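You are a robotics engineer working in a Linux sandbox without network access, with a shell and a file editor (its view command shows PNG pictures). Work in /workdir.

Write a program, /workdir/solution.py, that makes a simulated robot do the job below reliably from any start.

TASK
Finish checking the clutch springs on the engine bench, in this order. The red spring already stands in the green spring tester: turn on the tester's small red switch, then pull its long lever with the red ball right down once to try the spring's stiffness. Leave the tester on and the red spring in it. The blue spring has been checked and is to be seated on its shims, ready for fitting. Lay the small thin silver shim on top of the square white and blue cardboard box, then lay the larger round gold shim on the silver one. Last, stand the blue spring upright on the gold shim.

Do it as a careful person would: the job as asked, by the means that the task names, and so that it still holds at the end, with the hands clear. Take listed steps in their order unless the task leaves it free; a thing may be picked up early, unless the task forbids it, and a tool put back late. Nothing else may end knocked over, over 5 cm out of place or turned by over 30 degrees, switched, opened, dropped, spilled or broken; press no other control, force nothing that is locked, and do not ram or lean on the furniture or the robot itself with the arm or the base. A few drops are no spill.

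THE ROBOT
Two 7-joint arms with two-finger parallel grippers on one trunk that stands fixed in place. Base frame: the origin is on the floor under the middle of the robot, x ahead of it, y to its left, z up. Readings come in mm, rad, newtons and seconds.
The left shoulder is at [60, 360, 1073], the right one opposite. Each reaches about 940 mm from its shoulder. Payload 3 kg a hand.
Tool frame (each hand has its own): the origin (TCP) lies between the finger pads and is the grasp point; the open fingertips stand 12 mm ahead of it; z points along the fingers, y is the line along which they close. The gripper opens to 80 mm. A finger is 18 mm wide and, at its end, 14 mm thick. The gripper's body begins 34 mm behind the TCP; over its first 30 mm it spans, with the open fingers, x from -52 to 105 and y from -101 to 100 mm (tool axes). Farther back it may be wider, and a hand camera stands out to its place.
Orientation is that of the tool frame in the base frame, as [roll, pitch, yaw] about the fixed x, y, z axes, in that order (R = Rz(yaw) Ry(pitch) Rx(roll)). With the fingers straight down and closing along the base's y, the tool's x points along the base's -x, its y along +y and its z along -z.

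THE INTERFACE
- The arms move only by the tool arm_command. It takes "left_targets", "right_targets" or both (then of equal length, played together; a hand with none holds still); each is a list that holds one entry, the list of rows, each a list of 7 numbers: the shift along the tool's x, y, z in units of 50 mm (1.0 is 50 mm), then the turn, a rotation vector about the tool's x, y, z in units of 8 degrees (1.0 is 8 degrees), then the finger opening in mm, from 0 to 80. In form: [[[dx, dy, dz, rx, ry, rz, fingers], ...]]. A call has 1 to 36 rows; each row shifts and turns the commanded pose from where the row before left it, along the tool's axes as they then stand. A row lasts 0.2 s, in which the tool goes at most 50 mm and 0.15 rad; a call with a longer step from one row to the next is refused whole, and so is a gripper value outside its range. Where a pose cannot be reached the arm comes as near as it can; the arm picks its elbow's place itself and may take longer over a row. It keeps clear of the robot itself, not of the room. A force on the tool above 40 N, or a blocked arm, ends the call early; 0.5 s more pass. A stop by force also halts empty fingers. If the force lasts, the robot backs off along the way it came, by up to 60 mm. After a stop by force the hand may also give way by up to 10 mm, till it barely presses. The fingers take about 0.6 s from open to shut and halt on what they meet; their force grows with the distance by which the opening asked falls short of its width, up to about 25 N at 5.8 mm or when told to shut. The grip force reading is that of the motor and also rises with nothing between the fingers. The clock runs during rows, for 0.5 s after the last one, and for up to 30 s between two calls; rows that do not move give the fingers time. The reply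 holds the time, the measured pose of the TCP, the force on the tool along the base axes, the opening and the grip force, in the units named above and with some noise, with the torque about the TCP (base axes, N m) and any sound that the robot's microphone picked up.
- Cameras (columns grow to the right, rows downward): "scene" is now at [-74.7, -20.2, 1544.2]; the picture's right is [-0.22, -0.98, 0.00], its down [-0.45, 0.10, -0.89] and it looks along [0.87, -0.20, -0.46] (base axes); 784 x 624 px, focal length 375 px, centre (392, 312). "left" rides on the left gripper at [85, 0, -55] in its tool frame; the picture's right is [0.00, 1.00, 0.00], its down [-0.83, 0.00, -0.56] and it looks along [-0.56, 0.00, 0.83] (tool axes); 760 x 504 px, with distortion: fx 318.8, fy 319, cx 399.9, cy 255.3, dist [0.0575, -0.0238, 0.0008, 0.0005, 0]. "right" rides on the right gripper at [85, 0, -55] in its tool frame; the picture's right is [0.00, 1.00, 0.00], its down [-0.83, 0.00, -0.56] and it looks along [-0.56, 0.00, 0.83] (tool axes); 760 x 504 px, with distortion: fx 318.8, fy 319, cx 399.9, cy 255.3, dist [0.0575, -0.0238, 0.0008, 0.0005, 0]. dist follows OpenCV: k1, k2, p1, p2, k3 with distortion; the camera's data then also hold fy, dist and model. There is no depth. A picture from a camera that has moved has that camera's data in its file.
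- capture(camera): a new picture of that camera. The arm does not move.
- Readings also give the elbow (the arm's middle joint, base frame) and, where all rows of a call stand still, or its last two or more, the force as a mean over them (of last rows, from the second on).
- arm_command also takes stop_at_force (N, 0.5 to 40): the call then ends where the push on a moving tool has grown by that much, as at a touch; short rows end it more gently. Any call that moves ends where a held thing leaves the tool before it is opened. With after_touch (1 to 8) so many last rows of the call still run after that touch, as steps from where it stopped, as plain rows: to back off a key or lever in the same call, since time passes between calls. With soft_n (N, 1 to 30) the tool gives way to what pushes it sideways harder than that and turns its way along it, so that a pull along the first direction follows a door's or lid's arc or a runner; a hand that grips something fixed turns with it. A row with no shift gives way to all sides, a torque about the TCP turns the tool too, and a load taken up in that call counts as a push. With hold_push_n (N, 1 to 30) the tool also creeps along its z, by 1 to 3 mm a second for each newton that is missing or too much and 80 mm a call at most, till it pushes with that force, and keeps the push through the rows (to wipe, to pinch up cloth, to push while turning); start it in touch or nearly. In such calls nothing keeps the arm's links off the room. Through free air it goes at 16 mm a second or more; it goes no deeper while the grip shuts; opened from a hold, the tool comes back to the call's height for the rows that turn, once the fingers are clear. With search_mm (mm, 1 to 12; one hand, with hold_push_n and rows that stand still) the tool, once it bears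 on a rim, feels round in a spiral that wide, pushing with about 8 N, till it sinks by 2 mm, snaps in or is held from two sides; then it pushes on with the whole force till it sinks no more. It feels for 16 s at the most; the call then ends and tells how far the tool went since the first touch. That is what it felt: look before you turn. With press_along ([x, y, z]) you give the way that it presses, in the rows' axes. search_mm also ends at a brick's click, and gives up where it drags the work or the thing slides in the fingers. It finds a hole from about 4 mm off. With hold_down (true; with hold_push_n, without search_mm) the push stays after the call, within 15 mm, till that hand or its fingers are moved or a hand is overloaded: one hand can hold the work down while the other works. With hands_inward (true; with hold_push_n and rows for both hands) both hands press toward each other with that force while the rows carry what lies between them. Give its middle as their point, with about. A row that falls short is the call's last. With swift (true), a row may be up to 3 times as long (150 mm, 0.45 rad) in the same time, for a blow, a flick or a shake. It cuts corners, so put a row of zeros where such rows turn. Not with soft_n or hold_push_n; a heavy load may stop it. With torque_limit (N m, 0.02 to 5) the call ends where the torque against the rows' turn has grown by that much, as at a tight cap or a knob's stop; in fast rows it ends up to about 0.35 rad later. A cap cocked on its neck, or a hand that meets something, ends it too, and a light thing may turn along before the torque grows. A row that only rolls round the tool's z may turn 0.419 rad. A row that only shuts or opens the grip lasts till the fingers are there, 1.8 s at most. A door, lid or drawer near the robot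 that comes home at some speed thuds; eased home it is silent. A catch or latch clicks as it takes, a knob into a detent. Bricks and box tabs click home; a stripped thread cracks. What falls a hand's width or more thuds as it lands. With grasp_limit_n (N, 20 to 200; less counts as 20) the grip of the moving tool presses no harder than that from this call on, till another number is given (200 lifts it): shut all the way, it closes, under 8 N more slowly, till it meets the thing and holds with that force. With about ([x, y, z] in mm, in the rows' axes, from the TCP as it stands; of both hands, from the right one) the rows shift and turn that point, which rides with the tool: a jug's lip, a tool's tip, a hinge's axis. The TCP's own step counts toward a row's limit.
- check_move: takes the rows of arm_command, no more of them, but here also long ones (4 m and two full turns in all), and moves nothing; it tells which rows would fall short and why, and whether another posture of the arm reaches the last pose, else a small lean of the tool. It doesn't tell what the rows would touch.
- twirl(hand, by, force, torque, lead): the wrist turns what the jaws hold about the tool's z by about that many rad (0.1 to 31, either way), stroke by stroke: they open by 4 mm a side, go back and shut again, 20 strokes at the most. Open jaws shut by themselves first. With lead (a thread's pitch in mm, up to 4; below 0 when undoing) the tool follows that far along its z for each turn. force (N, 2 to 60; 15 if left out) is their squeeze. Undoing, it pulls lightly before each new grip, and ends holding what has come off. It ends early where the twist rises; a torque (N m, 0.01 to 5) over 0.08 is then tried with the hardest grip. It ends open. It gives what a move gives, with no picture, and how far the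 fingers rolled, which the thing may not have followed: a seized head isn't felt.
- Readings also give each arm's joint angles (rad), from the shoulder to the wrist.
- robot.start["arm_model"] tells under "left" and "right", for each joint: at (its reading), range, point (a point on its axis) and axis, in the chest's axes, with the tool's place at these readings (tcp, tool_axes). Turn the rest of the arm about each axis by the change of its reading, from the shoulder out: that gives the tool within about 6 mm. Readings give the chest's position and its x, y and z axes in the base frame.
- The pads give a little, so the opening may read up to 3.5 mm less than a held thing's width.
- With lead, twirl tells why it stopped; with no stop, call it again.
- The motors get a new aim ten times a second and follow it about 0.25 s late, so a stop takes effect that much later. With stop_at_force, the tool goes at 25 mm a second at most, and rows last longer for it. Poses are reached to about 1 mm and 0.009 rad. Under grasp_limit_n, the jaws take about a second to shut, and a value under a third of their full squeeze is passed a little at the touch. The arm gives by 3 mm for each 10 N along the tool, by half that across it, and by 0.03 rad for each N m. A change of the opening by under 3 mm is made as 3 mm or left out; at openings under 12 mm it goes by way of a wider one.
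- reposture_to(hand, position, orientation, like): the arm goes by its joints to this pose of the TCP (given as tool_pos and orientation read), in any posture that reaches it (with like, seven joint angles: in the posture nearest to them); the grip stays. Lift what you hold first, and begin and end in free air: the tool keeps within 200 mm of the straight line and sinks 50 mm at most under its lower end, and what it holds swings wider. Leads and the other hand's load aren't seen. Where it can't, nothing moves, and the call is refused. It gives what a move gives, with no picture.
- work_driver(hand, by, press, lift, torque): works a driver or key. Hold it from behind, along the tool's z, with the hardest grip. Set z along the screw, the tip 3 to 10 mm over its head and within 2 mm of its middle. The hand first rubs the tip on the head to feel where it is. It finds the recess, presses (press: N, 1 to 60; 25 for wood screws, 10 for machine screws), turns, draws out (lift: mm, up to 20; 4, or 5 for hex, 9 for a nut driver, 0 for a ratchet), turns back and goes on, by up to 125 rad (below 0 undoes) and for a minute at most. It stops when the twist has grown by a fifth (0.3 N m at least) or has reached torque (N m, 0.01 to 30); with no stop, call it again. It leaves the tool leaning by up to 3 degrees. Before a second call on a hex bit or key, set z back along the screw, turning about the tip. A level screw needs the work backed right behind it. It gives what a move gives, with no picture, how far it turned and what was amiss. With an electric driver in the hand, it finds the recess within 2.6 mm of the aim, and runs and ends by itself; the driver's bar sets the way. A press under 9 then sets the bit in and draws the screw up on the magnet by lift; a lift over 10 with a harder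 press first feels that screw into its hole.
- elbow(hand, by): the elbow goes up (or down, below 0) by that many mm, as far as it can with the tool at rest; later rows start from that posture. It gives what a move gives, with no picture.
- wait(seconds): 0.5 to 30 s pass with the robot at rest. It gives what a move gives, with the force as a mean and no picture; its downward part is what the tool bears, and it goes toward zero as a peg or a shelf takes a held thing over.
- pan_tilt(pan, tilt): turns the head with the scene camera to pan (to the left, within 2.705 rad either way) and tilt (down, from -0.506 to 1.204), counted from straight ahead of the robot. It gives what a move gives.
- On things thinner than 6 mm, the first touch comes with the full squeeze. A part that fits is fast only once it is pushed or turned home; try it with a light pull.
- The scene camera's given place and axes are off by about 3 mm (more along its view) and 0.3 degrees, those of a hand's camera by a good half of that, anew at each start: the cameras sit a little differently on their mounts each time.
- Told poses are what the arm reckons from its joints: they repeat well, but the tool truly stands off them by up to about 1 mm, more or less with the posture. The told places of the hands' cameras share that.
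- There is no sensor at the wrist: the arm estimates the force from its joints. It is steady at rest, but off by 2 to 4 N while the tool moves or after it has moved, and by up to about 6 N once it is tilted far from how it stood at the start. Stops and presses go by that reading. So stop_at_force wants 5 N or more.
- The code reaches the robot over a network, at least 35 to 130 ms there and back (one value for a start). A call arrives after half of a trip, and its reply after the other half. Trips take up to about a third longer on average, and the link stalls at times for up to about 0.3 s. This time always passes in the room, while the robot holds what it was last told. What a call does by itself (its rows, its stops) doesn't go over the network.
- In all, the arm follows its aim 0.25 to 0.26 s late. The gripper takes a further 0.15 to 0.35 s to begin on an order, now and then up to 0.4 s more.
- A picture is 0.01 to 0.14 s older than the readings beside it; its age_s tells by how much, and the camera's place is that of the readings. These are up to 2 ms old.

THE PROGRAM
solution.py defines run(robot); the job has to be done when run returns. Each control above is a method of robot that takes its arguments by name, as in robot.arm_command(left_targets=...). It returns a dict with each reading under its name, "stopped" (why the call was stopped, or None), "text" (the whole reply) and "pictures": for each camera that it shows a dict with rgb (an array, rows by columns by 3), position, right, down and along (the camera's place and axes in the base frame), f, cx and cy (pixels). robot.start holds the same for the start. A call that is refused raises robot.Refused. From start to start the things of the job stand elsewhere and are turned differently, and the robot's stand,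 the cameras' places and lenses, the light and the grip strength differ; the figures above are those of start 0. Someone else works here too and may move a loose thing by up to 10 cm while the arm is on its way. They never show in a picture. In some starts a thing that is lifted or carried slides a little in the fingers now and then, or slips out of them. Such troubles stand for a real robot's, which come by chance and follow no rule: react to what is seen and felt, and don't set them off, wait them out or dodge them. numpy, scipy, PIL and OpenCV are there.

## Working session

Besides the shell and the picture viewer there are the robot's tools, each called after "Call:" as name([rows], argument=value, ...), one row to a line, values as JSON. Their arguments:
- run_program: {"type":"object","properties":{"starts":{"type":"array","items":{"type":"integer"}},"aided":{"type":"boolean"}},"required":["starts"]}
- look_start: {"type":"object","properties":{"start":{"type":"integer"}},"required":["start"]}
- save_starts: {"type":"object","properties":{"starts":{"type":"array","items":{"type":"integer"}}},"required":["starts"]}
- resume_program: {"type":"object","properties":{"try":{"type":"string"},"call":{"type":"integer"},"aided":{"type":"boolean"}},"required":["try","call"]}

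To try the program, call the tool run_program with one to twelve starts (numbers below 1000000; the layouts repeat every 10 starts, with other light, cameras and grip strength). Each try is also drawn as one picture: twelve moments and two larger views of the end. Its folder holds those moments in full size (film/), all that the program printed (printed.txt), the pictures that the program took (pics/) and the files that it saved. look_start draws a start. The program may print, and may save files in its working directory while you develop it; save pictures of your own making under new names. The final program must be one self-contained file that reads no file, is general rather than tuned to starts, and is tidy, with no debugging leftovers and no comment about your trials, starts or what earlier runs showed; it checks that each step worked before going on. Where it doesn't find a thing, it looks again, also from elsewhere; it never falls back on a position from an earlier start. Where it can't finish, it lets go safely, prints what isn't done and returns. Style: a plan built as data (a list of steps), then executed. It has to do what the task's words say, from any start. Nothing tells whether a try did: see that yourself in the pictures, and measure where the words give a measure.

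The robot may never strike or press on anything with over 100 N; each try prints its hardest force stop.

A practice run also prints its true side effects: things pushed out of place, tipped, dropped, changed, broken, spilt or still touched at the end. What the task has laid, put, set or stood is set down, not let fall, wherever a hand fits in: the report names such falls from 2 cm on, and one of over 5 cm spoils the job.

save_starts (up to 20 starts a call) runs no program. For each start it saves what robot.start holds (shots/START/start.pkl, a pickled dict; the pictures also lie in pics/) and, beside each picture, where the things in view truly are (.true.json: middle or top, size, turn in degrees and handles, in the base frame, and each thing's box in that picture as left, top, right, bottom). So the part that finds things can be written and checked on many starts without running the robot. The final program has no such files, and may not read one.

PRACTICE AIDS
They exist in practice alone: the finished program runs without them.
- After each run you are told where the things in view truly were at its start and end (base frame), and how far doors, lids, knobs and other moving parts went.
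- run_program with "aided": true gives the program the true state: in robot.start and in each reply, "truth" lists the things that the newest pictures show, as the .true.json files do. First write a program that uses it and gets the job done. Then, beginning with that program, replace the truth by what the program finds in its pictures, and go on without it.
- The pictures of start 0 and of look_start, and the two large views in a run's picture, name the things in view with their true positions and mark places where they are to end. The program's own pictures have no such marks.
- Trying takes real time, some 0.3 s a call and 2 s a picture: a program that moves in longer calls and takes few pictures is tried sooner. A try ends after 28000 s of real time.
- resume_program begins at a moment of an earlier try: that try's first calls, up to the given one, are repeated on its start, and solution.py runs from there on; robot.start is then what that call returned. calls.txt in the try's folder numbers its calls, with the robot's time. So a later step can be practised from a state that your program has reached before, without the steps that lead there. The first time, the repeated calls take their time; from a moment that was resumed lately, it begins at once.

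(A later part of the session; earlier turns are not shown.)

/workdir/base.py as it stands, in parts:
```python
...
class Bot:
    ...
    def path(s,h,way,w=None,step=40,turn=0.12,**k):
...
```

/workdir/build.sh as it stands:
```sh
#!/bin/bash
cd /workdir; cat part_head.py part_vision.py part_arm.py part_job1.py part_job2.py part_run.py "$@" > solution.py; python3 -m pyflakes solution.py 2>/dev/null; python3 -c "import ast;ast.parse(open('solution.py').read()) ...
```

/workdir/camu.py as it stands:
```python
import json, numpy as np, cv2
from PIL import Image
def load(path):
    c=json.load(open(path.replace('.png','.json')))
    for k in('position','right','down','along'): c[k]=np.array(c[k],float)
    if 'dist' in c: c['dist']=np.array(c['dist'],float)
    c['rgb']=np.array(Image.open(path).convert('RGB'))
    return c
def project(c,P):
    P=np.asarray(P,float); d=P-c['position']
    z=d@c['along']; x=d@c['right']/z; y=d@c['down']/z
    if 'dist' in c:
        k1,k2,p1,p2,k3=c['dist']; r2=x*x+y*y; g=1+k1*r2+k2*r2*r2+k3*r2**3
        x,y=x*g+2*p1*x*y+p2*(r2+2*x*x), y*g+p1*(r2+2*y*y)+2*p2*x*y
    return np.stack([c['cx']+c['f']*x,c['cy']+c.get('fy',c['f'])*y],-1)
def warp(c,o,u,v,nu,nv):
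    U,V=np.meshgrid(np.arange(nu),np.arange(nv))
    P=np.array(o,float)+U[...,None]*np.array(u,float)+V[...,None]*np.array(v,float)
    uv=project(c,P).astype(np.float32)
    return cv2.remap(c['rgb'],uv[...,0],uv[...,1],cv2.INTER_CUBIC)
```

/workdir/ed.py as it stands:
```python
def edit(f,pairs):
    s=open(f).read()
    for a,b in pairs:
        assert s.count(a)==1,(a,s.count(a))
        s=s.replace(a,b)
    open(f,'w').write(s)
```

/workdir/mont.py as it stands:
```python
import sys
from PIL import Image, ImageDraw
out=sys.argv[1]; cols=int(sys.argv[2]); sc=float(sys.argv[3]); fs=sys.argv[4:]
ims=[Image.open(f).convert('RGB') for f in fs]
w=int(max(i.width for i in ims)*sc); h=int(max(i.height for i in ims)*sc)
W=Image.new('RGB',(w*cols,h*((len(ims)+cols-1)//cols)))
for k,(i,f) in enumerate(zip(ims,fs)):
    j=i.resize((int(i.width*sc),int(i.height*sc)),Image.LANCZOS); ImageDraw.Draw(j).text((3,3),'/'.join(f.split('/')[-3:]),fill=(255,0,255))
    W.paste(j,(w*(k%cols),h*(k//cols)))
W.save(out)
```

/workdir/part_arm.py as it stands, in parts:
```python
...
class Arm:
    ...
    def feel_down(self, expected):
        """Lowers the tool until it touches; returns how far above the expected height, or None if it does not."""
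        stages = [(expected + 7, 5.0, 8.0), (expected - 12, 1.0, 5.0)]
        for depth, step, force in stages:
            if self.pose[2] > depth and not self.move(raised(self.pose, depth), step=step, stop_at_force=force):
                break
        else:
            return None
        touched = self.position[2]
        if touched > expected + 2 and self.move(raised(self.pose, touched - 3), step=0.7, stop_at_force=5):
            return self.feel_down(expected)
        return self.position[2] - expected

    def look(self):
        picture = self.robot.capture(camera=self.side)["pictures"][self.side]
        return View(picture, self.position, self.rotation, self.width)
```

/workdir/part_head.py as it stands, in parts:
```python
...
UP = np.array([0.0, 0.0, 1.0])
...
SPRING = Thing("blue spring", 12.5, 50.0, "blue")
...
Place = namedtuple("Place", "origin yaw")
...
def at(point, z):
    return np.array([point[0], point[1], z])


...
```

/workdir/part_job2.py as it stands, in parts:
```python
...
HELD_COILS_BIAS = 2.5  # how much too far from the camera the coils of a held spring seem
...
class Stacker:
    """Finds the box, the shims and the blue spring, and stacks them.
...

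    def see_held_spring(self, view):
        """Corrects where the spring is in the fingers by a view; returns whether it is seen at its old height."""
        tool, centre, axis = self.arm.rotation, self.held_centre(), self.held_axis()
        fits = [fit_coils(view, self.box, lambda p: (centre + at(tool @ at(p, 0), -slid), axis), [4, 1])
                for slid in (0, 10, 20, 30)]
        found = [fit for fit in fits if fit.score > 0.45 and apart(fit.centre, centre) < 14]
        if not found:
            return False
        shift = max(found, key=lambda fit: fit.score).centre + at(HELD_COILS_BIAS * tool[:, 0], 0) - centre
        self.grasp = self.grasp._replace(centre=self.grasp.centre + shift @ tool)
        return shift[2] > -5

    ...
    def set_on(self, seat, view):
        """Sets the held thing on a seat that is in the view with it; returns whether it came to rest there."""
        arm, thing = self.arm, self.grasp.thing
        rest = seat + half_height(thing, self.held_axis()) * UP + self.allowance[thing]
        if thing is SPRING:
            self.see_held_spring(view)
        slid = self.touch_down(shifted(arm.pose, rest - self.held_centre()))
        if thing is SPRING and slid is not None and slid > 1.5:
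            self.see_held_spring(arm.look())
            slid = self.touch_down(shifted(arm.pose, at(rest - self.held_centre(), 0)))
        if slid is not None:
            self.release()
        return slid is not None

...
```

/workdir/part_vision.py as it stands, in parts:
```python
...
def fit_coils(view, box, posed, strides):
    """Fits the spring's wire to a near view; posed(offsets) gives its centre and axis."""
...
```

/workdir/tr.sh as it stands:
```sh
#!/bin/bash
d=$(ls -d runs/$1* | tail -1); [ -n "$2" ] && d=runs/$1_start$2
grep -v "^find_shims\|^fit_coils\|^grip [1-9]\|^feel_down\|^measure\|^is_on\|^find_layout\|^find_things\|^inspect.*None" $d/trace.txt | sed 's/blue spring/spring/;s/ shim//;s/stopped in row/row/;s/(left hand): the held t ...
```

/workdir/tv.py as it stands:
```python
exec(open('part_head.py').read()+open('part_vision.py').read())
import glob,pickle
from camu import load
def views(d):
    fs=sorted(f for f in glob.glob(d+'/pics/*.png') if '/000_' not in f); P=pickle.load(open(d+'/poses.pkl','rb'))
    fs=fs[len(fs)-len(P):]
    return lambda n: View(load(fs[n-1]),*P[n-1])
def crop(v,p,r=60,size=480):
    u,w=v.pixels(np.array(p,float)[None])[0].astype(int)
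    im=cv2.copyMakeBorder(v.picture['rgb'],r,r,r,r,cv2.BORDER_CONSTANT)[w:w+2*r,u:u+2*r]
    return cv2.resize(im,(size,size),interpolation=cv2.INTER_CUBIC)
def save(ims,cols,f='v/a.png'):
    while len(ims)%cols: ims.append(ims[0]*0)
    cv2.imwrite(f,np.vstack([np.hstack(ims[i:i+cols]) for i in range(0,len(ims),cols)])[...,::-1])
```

View /workdir/v/a.png

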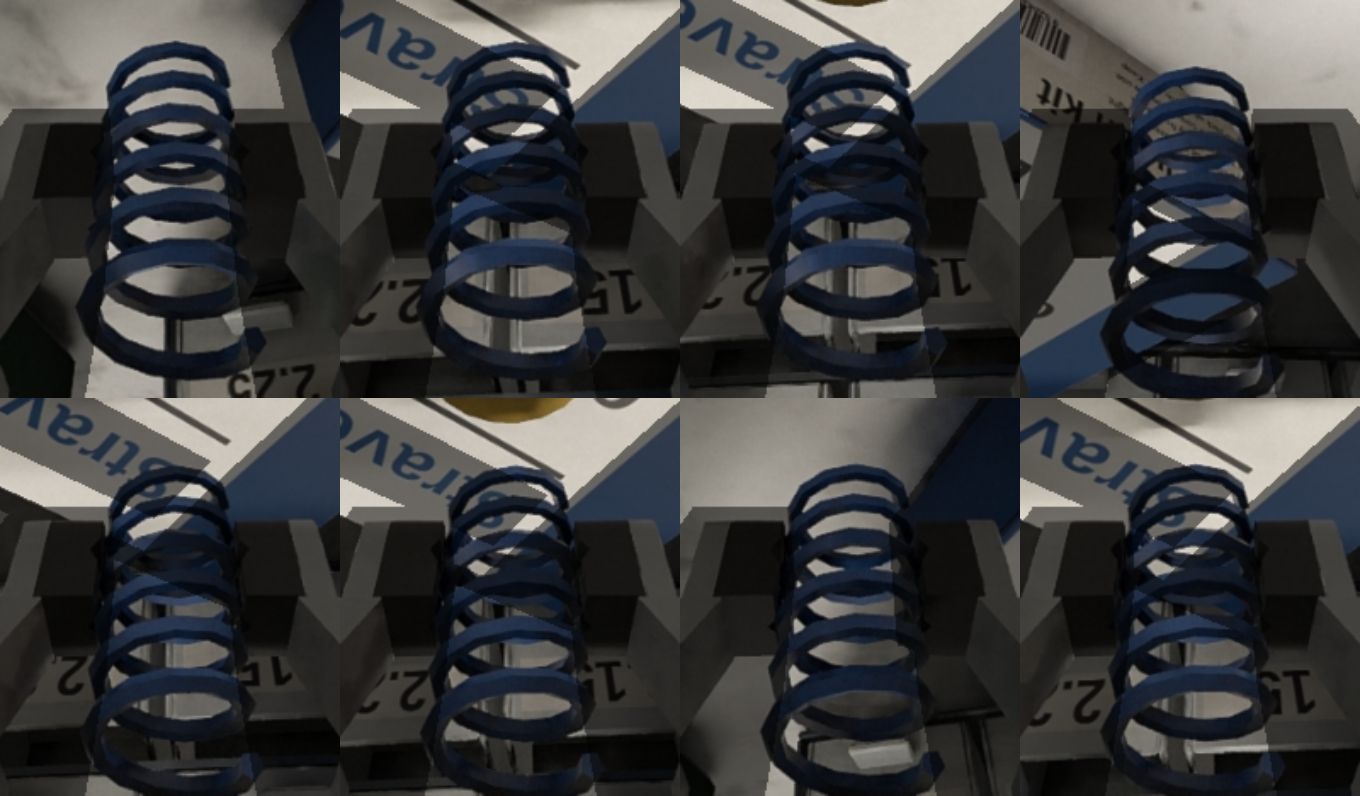

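```bash
cd /workdir && cat > t_held.py <<'E'
exec(open('tv.py').read())
np.set_printoptions(precision=1, suppress=True, linewidth=200)
import re,os,sys
def vec(s): return np.array(s.split(),float)
out=[]
for d in sorted(glob.glob('runs/03[1-9]_start*')+glob.glob('runs/04[0-9]_start*')):
    if not os.path.exists(d+'/trace.txt') or not os.path.exists(d+'/poses.pkl'): continue
    L=open(d+'/trace.txt').read().splitlines()
    bs=[re.search(r'P\(\[(.*?)\] (.*?)\)',l) for l in L if l.startswith('find_layout')]
    bs=[b for b in bs if b]
    if len(bs)<2: continue
    box=Place(vec(bs[-1][1]),float(bs[-1][2]))
    V=None
    for i,l in enumerate(L):
        m=re.match(r'find_seat blue spring view(\d+) .*-> \[(.*)\]',l)
        if not m: continue
        n=int(m[1]); seat=vec(m[2]); tds=[]; S=None
        for l2 in L[i+1:]:
            t=re.match(r'touch_down \[(.*)\] -> (.*)',l2)
            if t: tds.append((vec(t[1]),t[2]))
            r=re.match(r'recognise blue spring view\d+ .*-> (.*)',l2)
            if r:
                s=re.match(r'S\(\[(.*?)\] up',r[1]); S=vec(s[1]) if s else None; break
            if l2.startswith('find_seat'): break
        if S is None or not tds or tds[-1][1]=='None': continue
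        V=V or views(d); P=pickle.load(open(d+'/poses.pkl','rb')); p,tool,w=P[n-1]
        try: v=V(n)
        except Exception: continue
        goal=tds[-1][0]; zt=goal[2]+float(tds[-1][1])
        slide=zt-961
        true=at(S-goal[:3],0)@tool
        centre=p+[0,0,2]
        fits=[fit_coils(v, box, lambda q: (centre + at(tool @ at(q, 0), -s), UP), [4, 1]) for s in (0,5,10,15,20,25,30)]
        free=[fit_coils(v, box, lambda q: (centre + at(tool @ at(q, 0), -s)+ q[2]*(centre-v.eye)/100, UP), [4, 1, 4]) for s in (0,10,20,30)]
        out.append((d,n,slide,true,centre,v.eye,tool,fits,free))
        b=max(free,key=lambda f:f.score)
        print(d[5:],'slide %.1f'%slide,'true',true[:2],'|',' '.join('%.1f/%.2f'%(((f.centre-centre)@tool)[0],f.score) for f in fits),'|',((b.centre-centre)@tool),'%.2f'%b.score,flush=True)
pickle.dump([(a,b,c,d,e,f,g,[tuple(x) for x in h],[tuple(x) for x in i]) for a,b,c,d,e,f,g,h,i in out],open('v/held.pkl','wb'))
E
time python3 t_held.py
```

```text
031_start40 slide -0.8 true [-2.4 -0.3] | -3.4/0.67 -6.4/0.66 -8.6/0.45 -20.9/0.46 -20.6/0.59 -20.0/0.44 -2.7/0.18 | [-4.2  0.7  3.2] 0.71
031_start41 slide -0.3 true [0.1 2.3] | 0.3/0.65 -6.5/0.51 -2.2/0.35 -16.2/0.37 -12.5/0.38 -17.0/0.43 -22.9/0.45 | [ 1.8  1.1 -1.8] 0.74
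031_start42 slide -1.2 true [-0.3  0.3] | -3.9/0.66 -4.8/0.65 -13.6/0.56 -20.3/0.53 -19.2/0.55 -26.2/0.51 -22.0/0.49 | [-2.4  0.2  1.3] 0.74
031_start43 slide -1.0 true [-1.  -0.7] | -1.3/0.65 -1.9/0.55 1.7/0.43 1.4/0.40 0.2/0.36 0.7/0.29 -1.4/0.28 | [ 0.2 -1.1 -3.1] 0.82
032_start45 slide -0.7 true [-1.4  2.5] | -3.8/0.69 -4.3/0.67 -7.2/0.56 -1.7/0.53 -8.6/0.49 -4.5/0.45 -24.1/0.48 | [-0.6  2.3  9. ] 0.73
032_start46 slide -0.4 true [0.  1.7] | -1.0/0.63 -3.4/0.51 -1.1/0.42 -4.9/0.42 -3.0/0.42 -4.4/0.41 -26.1/0.46 | [-0.2  0.8 -0.6] 0.67
032_start47 slide -0.3 true [0.8 0.4] | -1.1/0.69 -0.3/0.64 1.7/0.52 3.5/0.46 3.5/0.44 3.9/0.41 -3.4/0.36 | [-3.1 -0.5  3.6] 0.82
032_start49 slide -0.4 true [ 0.7 -0.5] | -0.4/0.70 -0.9/0.57 -1.2/0.49 -15.5/0.47 -16.3/0.44 -21.8/0.48 -27.7/0.52 | [-0.5 -0.7 -0. ] 0.77
032_start54 slide 0.3 true [-0.3 -1.1] | -4.0/0.65 -3.1/0.59 -1.6/0.52 -2.0/0.50 -2.9/0.42 -4.3/0.39 -5.2/0.34 | [-2.8 -0.3  1.8] 0.81
035_start58 slide 0.6 true [-1.4  0.3] | -3.8/0.63 -3.0/0.61 -2.7/0.54 -2.4/0.50 -4.0/0.47 -5.8/0.40 -5.7/0.35 | [-3.9  0.2  4.4] 0.77
035_start64 slide 0.5 true [ 6.2 -1. ] | 4.3/0.64 3.3/0.59 4.5/0.48 0.4/0.48 -21.5/0.39 -8.6/0.37 -5.2/0.30 | [ 4.5 -1.1  1.6] 0.77
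035_start67 slide -0.5 true [0.1 1.2] | -2.0/0.67 -0.9/0.62 1.0/0.51 1.0/0.47 0.5/0.44 -0.4/0.40 -2.5/0.38 | [-2.6  0.7  3.9] 0.81
035_start68 slide 0.2 true [3.7 1.3] | 2.7/0.62 3.0/0.59 5.0/0.52 5.1/0.46 4.8/0.41 4.4/0.34 -20.0/0.34 | [3.2 1.  0.3] 0.75
035_start74 slide 0.3 true [1.  0.4] | 1.2/0.64 0.4/0.52 1.5/0.46 1.9/0.45 1.9/0.38 -10.6/0.35 -1.2/0.29 | [-1.3  0.3  0.4] 0.79
036_start50 slide -0.2 true [-2.4  0.7] | -2.5/0.69 -5.5/0.67 -6.2/0.46 -9.5/0.48 -18.5/0.50 -26.7/0.54 -36.2/0.61 | [-4.9  0.6  3.5] 0.76
036_start51 slide -0.4 true [-0.4  0.7] | 1.3/0.69 -4.7/0.57 -0.4/0.45 -2.0/0.43 -7.9/0.46 -14.6/0.46 -22.1/0.53 | [  1.6   0.3 -13.2] 0.76
036_start52 slide 0.1 true [-0.1 -0.8] | -1.7/0.64 -2.0/0.64 -1.0/0.57 -1.0/0.55 -3.4/0.46 -10.4/0.43 -18.0/0.48 | [-1.4 -1.4  6.4] 0.71
036_start53 slide -1.0 true [-0.5 -0.6] | 0.3/0.66 0.5/0.52 1.4/0.44 0.8/0.39 -23.2/0.37 0.3/0.29 -1.8/0.27 | [ 0.8 -0.3 -3.3] 0.84
036_start55 slide -0.5 true [ 0.3 -1.6] | -1.3/0.65 -0.4/0.67 -2.0/0.57 -3.9/0.50 -4.5/0.46 -6.6/0.42 -6.8/0.38 | [ 0.4 -1.2  1.5] 0.82
036_start56 slide -0.1 true [0.2 1.5] | 0.1/0.60 -0.3/0.45 -4.3/0.37 -0.7/0.40 -7.5/0.36 -4.7/0.34 -31.1/0.48 | [ 1.4  1.3 -3.6] 0.73
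036_start59 slide -0.2 true [-0.1  0.9] | 0.3/0.72 -0.3/0.65 -1.2/0.56 -10.3/0.50 -15.5/0.49 -27.8/0.51 -36.0/0.54 | [-0.5  0.4  5.8] 0.79
036_start77 slide -0.6 true [ 1.6 -1.7] | 0.7/0.71 1.2/0.57 1.4/0.49 1.7/0.41 5.4/0.38 5.3/0.34 -3.7/0.34 | [-2.6 -1.9  1.4] 0.76
040_start60 slide -1.3 true [-1.7 -0.4] | -4.1/0.64 -5.5/0.56 -6.1/0.56 -16.7/0.47 -9.9/0.44 -32.9/0.46 -28.9/0.51 | [-6.  -0.5  4.5] 0.68
040_start61 slide 0.1 true [-0.4  1.2] | -1.6/0.67 -3.9/0.62 0.3/0.46 -8.2/0.45 -9.6/0.47 -14.3/0.49 -30.0/0.57 | [-4.   0.7 11.1] 0.70
040_start62 slide 0.4 true [-0.5 -1.1] | 0.7/0.69 0.7/0.56 0.9/0.51 -0.4/0.50 -1.0/0.44 -14.7/0.46 -50.3/0.51 | [ 0.2 -0.6 -0.5] 0.69
040_start63 slide -0.7 true [-0.  -1.3] | -2.3/0.66 -2.9/0.62 -1.2/0.52 -0.3/0.43 -1.2/0.39 -25.8/0.39 -3.2/0.30 | [-2.5 -1.4  2. ] 0.72
040_start65 slide -1.3 true [-6.  -0.5] | -6.6/0.68 -6.1/0.65 -10.3/0.54 -4.5/0.55 -6.1/0.46 -7.6/0.44 -11.1/0.39 | [-6.   0.2  5.6] 0.71
040_start66 slide 0.3 true [-0.3  1.9] | 0.1/0.60 -3.2/0.50 -4.4/0.40 -3.9/0.40 -1.9/0.37 -7.8/0.40 -10.4/0.38 | [-2.4  1.2  2.1] 0.70
040_start69 slide -0.0 true [-0.9  0.5] | 0.2/0.71 -3.2/0.60 0.0/0.44 -23.1/0.45 -18.9/0.48 -37.2/0.44 -25.2/0.45 | [ 0.   0.4 -2.4] 0.72
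040_start78 slide -0.1 true [-0.1 -0.8] | -3.5/0.66 -2.1/0.61 -2.9/0.55 -1.0/0.48 -3.9/0.48 -7.5/0.39 -4.9/0.36 | [-3.5 -1.5  3.4] 0.77
040_start84 slide 0.3 true [ 2.1 -1.4] | 0.3/0.63 -0.2/0.60 1.8/0.53 1.8/0.49 0.3/0.44 -0.4/0.38 -0.9/0.34 | [ 0.2 -1.   1.9] 0.77
040_start87 slide -0.1 true [-2.   3.4] | -3.5/0.71 -4.2/0.68 -3.9/0.56 0.2/0.54 -0.7/0.45 -27.7/0.45 -49.6/0.45 | [-2.9  2.8  3. ] 0.78
043_start109 slide -0.6 true [ 7.5 -0. ] | 7.0/0.66 3.5/0.64 1.0/0.52 -6.2/0.51 -7.6/0.48 -8.8/0.43 -19.3/0.46 | [ 5.2 -0.5  2.1] 0.73
real	1m43.141s
user	1m40.991s
sys	0m0.236s
```

```bash
cd /workdir && python3 - <<'E'
from ed import edit
edit('part_arm.py',[("(expected - 12, 1.0, 5.0)","(expected - 28, 1.0, 5.0)")])
edit('part_job2.py',[
('''    def see_held_spring(self, view):
        """Corrects where the spring is in the fingers by a view; returns whether it is seen at its old height."""
''','''    def see_held_spring(self, view, slides=(0, 10, 20, 30)):
        """Corrects where the spring is in the fingers by a view; returns whether it is seen at its old height.

        Its coils look much the same from any height, so a slide is believed only if it fits clearly better.
        """
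'''),
("""                for slid in (0, 10, 20, 30)]
""","""                for slid in slides]
"""),
("""        shift = max(found, key=lambda fit: fit.score).centre + at(HELD_COILS_BIAS * tool[:, 0], 0) - centre
""","""        best = max(found, key=lambda fit: fit.score - 0.04 * (fit.centre[2] < centre[2] - 5))
        shift = best.centre + at(HELD_COILS_BIAS * tool[:, 0], 0) - centre
"""),
("""        if thing is SPRING and slid is not None and slid > 1.5:
            self.see_held_spring(arm.look())
""","""        if thing is SPRING and slid is not None and abs(slid) > 2:
            self.see_held_spring(arm.look(), slides=[0])
"""),
])
E
cat > tail10.py <<'E'

_shs = Stacker.see_held_spring
def _fake(self, view, slides=(0, 10, 20, 30)):
    # force a wrong belief of a 10 mm slide whenever the height is free
    return _shs(self, view, (10,) if len(slides) > 1 else slides)
Stacker.see_held_spring = _fake
E
./build.sh dbg.py tail10.py
```

```text
(no output)
```

Call:
run_program(starts=[109,102])

```text
start 109: the program ran to its end; ended at 239 s after 128 calls; force stops 0; side effects: none; picture: runs/044_start109/film.png
truly, at the start (base frame, mm): spring tester switch middle [718.0, -120.0, 902.0], turned to 0.0 degrees (shut 0.0, open 90.0); spring tester lever middle [822.0, -115.0, 1183.0], turned to -0.0 degrees (shut 0.0, open 80.0); 2.00 mm valve shim middle [519.0, 94.0, 881.0], turned 21.0 degrees; clutch kit box middle [752.0, 304.0, 905.0], turned -132.0 degrees; ride height shim middle [622.0, 76.0, 883.0], turned 24.0 degrees; clutch spring middle [645.0, -43.0, 892.0], turned 32.0 degrees
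truly, at the end (base frame, mm): spring tester switch middle [718.0, -120.0, 902.0], turned to 90.0 degrees (shut 0.0, open 90.0); spring tester lever middle [822.0, -115.0, 1183.0], turned to -0.0 degrees (shut 0.0, open 80.0); clutch kit box middle [752.0, 304.0, 905.0], turned -132.0 degrees; ride height shim middle [754.0, 301.0, 935.0], turned 46.0 degrees; clutch spring middle [754.0, 300.0, 950.0], turned 85.0 degrees; cylinder head middle [583.0, -420.0, 925.0], turned 98.0 degrees; job card pad middle [550.0, 601.0, 884.0], turned -94.0 degrees
truly, parts that move: spring tester switch turns from 0 (shut) to 90 (open) degrees: 0 at the start, 0 to 90 on the way, 90 at the end; spring tester lever turns from 0 (shut) to 80 (open) degrees: -0 at the start, -0 to 73 on the way, -0 at the end; upper coils slides from 0 (shut) to 14 (open) mm: -0 at the start, -0 to 14 on the way, -0 at the end; spring tester ram slides from 0 (shut) to 55 (open) mm: -0 at the start, -0 to 50.2 on the way, -0 at the end; keys drawer slides from 0 (shut) to 377 (open) mm: 0 at the start, 0 to 0 on the way, 0 at the end; spanners drawer slides from 0 (shut) to 377 (open) mm: 0 at the start, 0 to 0 on the way, 0 at the end; 2.55 drawer slides from 0 (shut) to 115 (open) mm: -0 at the start, -0 to -0 on the way, -0 at the end; 2.25 drawer slides from 0 (shut) to 115 (open) mm: -0 at the start, -0 to -0 on the way, -0 at the end
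The job is done.

start 102: the program ran to its end; ended at 243 s after 134 calls; force stops 0; side effects: none; picture: runs/044_start102/film.png
truly, at the start (base frame, mm): spring tester switch middle [768.0, -170.0, 902.0], turned to 0.0 degrees (shut 0.0, open 90.0); spring tester lever middle [872.0, -165.0, 1183.0], turned to -0.0 degrees (shut 0.0, open 80.0); 2.00 mm valve shim middle [642.0, 123.0, 881.0], turned 145.0 degrees; clutch kit box middle [786.0, 119.0, 905.0], turned -158.0 degrees; ride height shim middle [680.0, 421.0, 883.0], turned 107.0 degrees; clutch spring middle [530.0, -69.0, 892.0], turned -10.0 degrees
truly, at the end (base frame, mm): spring tester switch middle [768.0, -170.0, 902.0], turned to 90.0 degrees (shut 0.0, open 90.0); spring tester lever middle [872.0, -165.0, 1183.0], turned to -0.0 degrees (shut 0.0, open 80.0); clutch kit box middle [786.0, 119.0, 905.0], turned -158.0 degrees; ride height shim middle [787.0, 119.0, 935.0], turned 83.0 degrees; clutch spring middle [787.0, 118.0, 950.0], turned -18.0 degrees; cylinder head middle [633.0, -470.0, 925.0], turned 98.0 degrees; job card pad middle [600.0, 560.0, 884.0], turned -94.0 degrees
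truly, parts that move: spring tester switch turns from 0 (shut) to 90 (open) degrees: 0 at the start, 0 to 90 on the way, 90 at the end; spring tester lever turns from 0 (shut) to 80 (open) degrees: -0 at the start, -0 to 73 on the way, -0 at the end; upper coils slides from 0 (shut) to 14 (open) mm: -0 at the start, -0 to 14 on the way, -0 at the end; spring tester ram slides from 0 (shut) to 55 (open) mm: -0 at the start, -0 to 50.2 on the way, -0 at the end; keys drawer slides from 0 (shut) to 377 (open) mm: 0 at the start, 0 to 0 on the way, 0 at the end; spanners drawer slides from 0 (shut) to 377 (open) mm: 0 at the start, 0 to 0 on the way, 0 at the end; 2.55 drawer slides from 0 (shut) to 115 (open) mm: -0 at the start, -0 to -0 on the way, -0 at the end; 2.25 drawer slides from 0 (shut) to 115 (open) mm: -0 at the start, -0 to -0 on the way, -0 at the end
Trying again: the blue spring is no longer where it was
The job is done.
```

```bash
cd /workdir && ./tr.sh 044 109 | tail -9; ./tr.sh 044 102 | tail -9; d=runs/042_start107/pics; python3 mont.py v/a.png 3 0.6 $d/{122,124,127,137,139,147,150,160,167}_left.png; sed -n 106,125p runs/042_start107/calls.txt | tr '\n' ';'
```

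```text
grip 0 -> 24.60
see_held_spring view21 [10] -> False
touch_down [721.8 134.7 913.3 -19. 0. 0. ] -> -10.05
find_seat spring view22 [755. 300. 938.] -> [755. 299.5 938. ]
see_held_spring view22 [10] -> False
touch_down [762.1 299.7 971.2 -4.9 0. 0. ] -> -10.16
see_held_spring view23 [0] -> True
touch_down [763.9 298.7 961. -4.9 0. 0. ] -> -0.10
rec spring view24 [755. 299.5 938. ] 10 -> S([756.7 298.4 963. ] up 0.65)
grip 0 -> 24.50
see_held_spring view24 [10] -> False
touch_down [687.5 -5.7 913.4 -17.1 15. 0. ] -> -10.03
find_seat spring view25 [787. 120. 938.] -> [787.5 119.5 938. ]
see_held_spring view25 [10] -> False
touch_down [788.5 119.2 971.9 -18.3 15. 0. ] -> -10.80
see_held_spring view26 [0] -> True
touch_down [787. 118.4 961.1 -18.3 15. 0. ] -> 0.10
rec spring view27 [787.5 119.5 938. ] 10 -> S([787.5 118.9 963. ] up 0.81)
106 204.1 s arm_command;107 205.3 s arm_command;108 206.8 s arm_command;109 208.8 s arm_command;110 209.0 s capture;111 212.3 s arm_command;112 212.4 s capture;113 213.9 s arm_command;114 216.6 s arm_command;115 218.5 s arm_command;116 219.9 s arm_command;117 222.2 s arm_command;118 225.7 s arm_command;119 225.8 s capture;120 231.1 s arm_command;121 231.2 s capture;122 232.8 s arm_command;123 235.5 s arm_command;124 236.9 s arm_command;125 238.0 s arm_command;
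```

View /workdir/v/a.png

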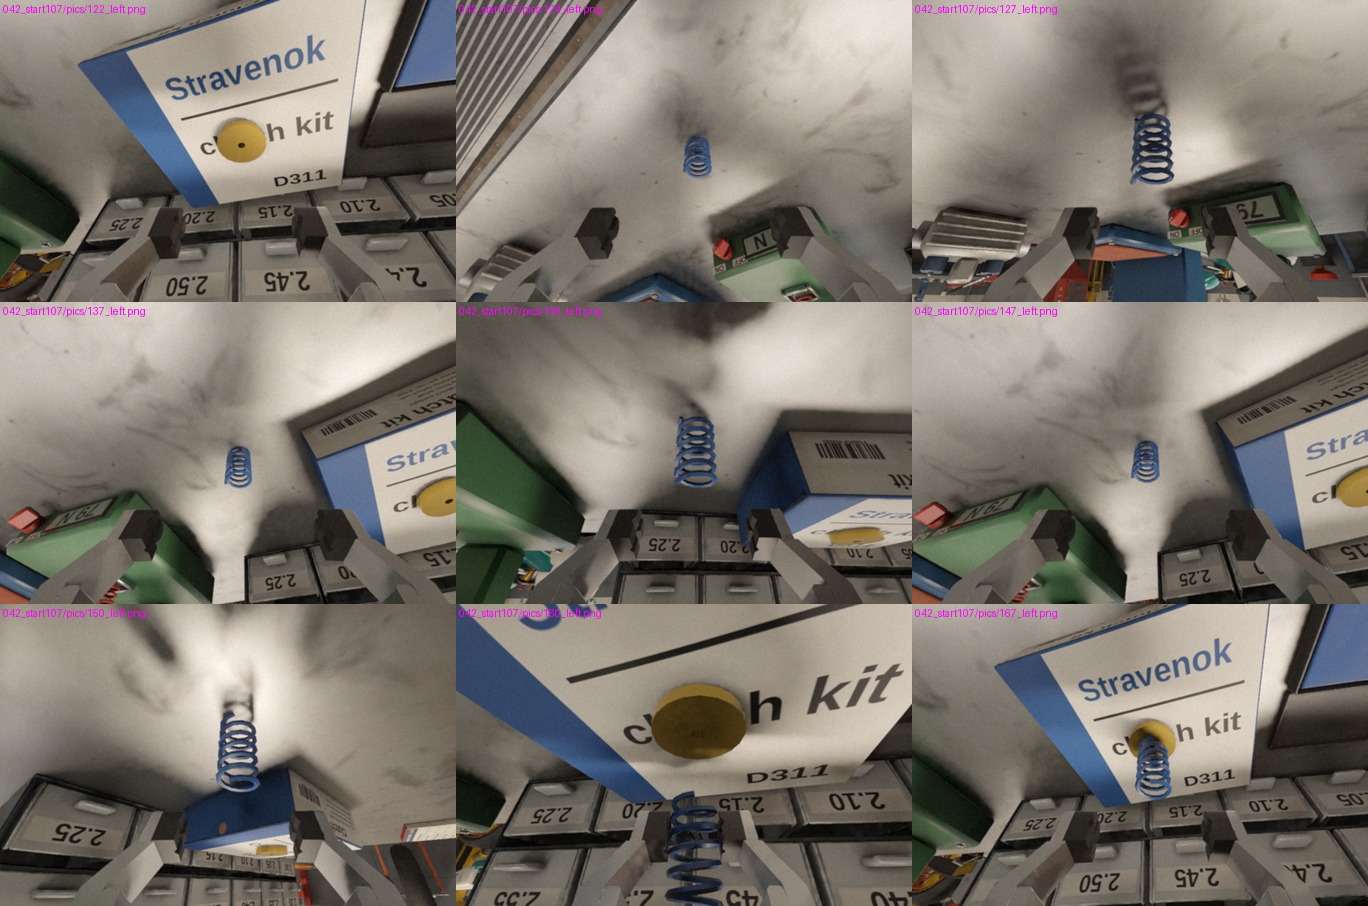

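```bash
cd /workdir && ./build.sh && awk 'length>120' solution.py; tail -32 solution.py; cp solution.py good_045.py
```

```text
# ------------------------------------------------------------------ the job

Step = namedtuple("Step", "aim action arguments", defaults=[()])


def run(robot):
    left, right = Arm(robot, "left"), Arm(robot, "right")
    tester = Tester(right)
    stacker = Stacker([left, right], tester)
    plan = [
        Step("move the left hand out of the way", left.park),
        Step("find the spring tester", tester.find),
        Step("turn on the tester", tester.switch_on),
        Step("pull the tester's lever right down once", tester.pull_lever),
        Step("take the right hand clear", right.park),
        Step("find the box and the loose things", stacker.find_things),
        Step("lay the silver shim on the box", stacker.stack, (SILVER,)),
        Step("lay the gold shim on the silver shim", stacker.stack, (GOLD,)),
        Step("stand the blue spring on the gold shim", stacker.stack, (SPRING,)),
        Step("take the hands clear", stacker.finish),
    ]
    for index, step in enumerate(plan):
        try:
            step.action(*step.arguments)
        except (Trouble, robot.Refused) as trouble:
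            print(f"Stopped: {trouble}. Not done: " + "; ".join(later.aim for later in plan[index:]))
            with suppress(robot.Refused):
                stacker.finish()
            return
    print("The job is done.")
```

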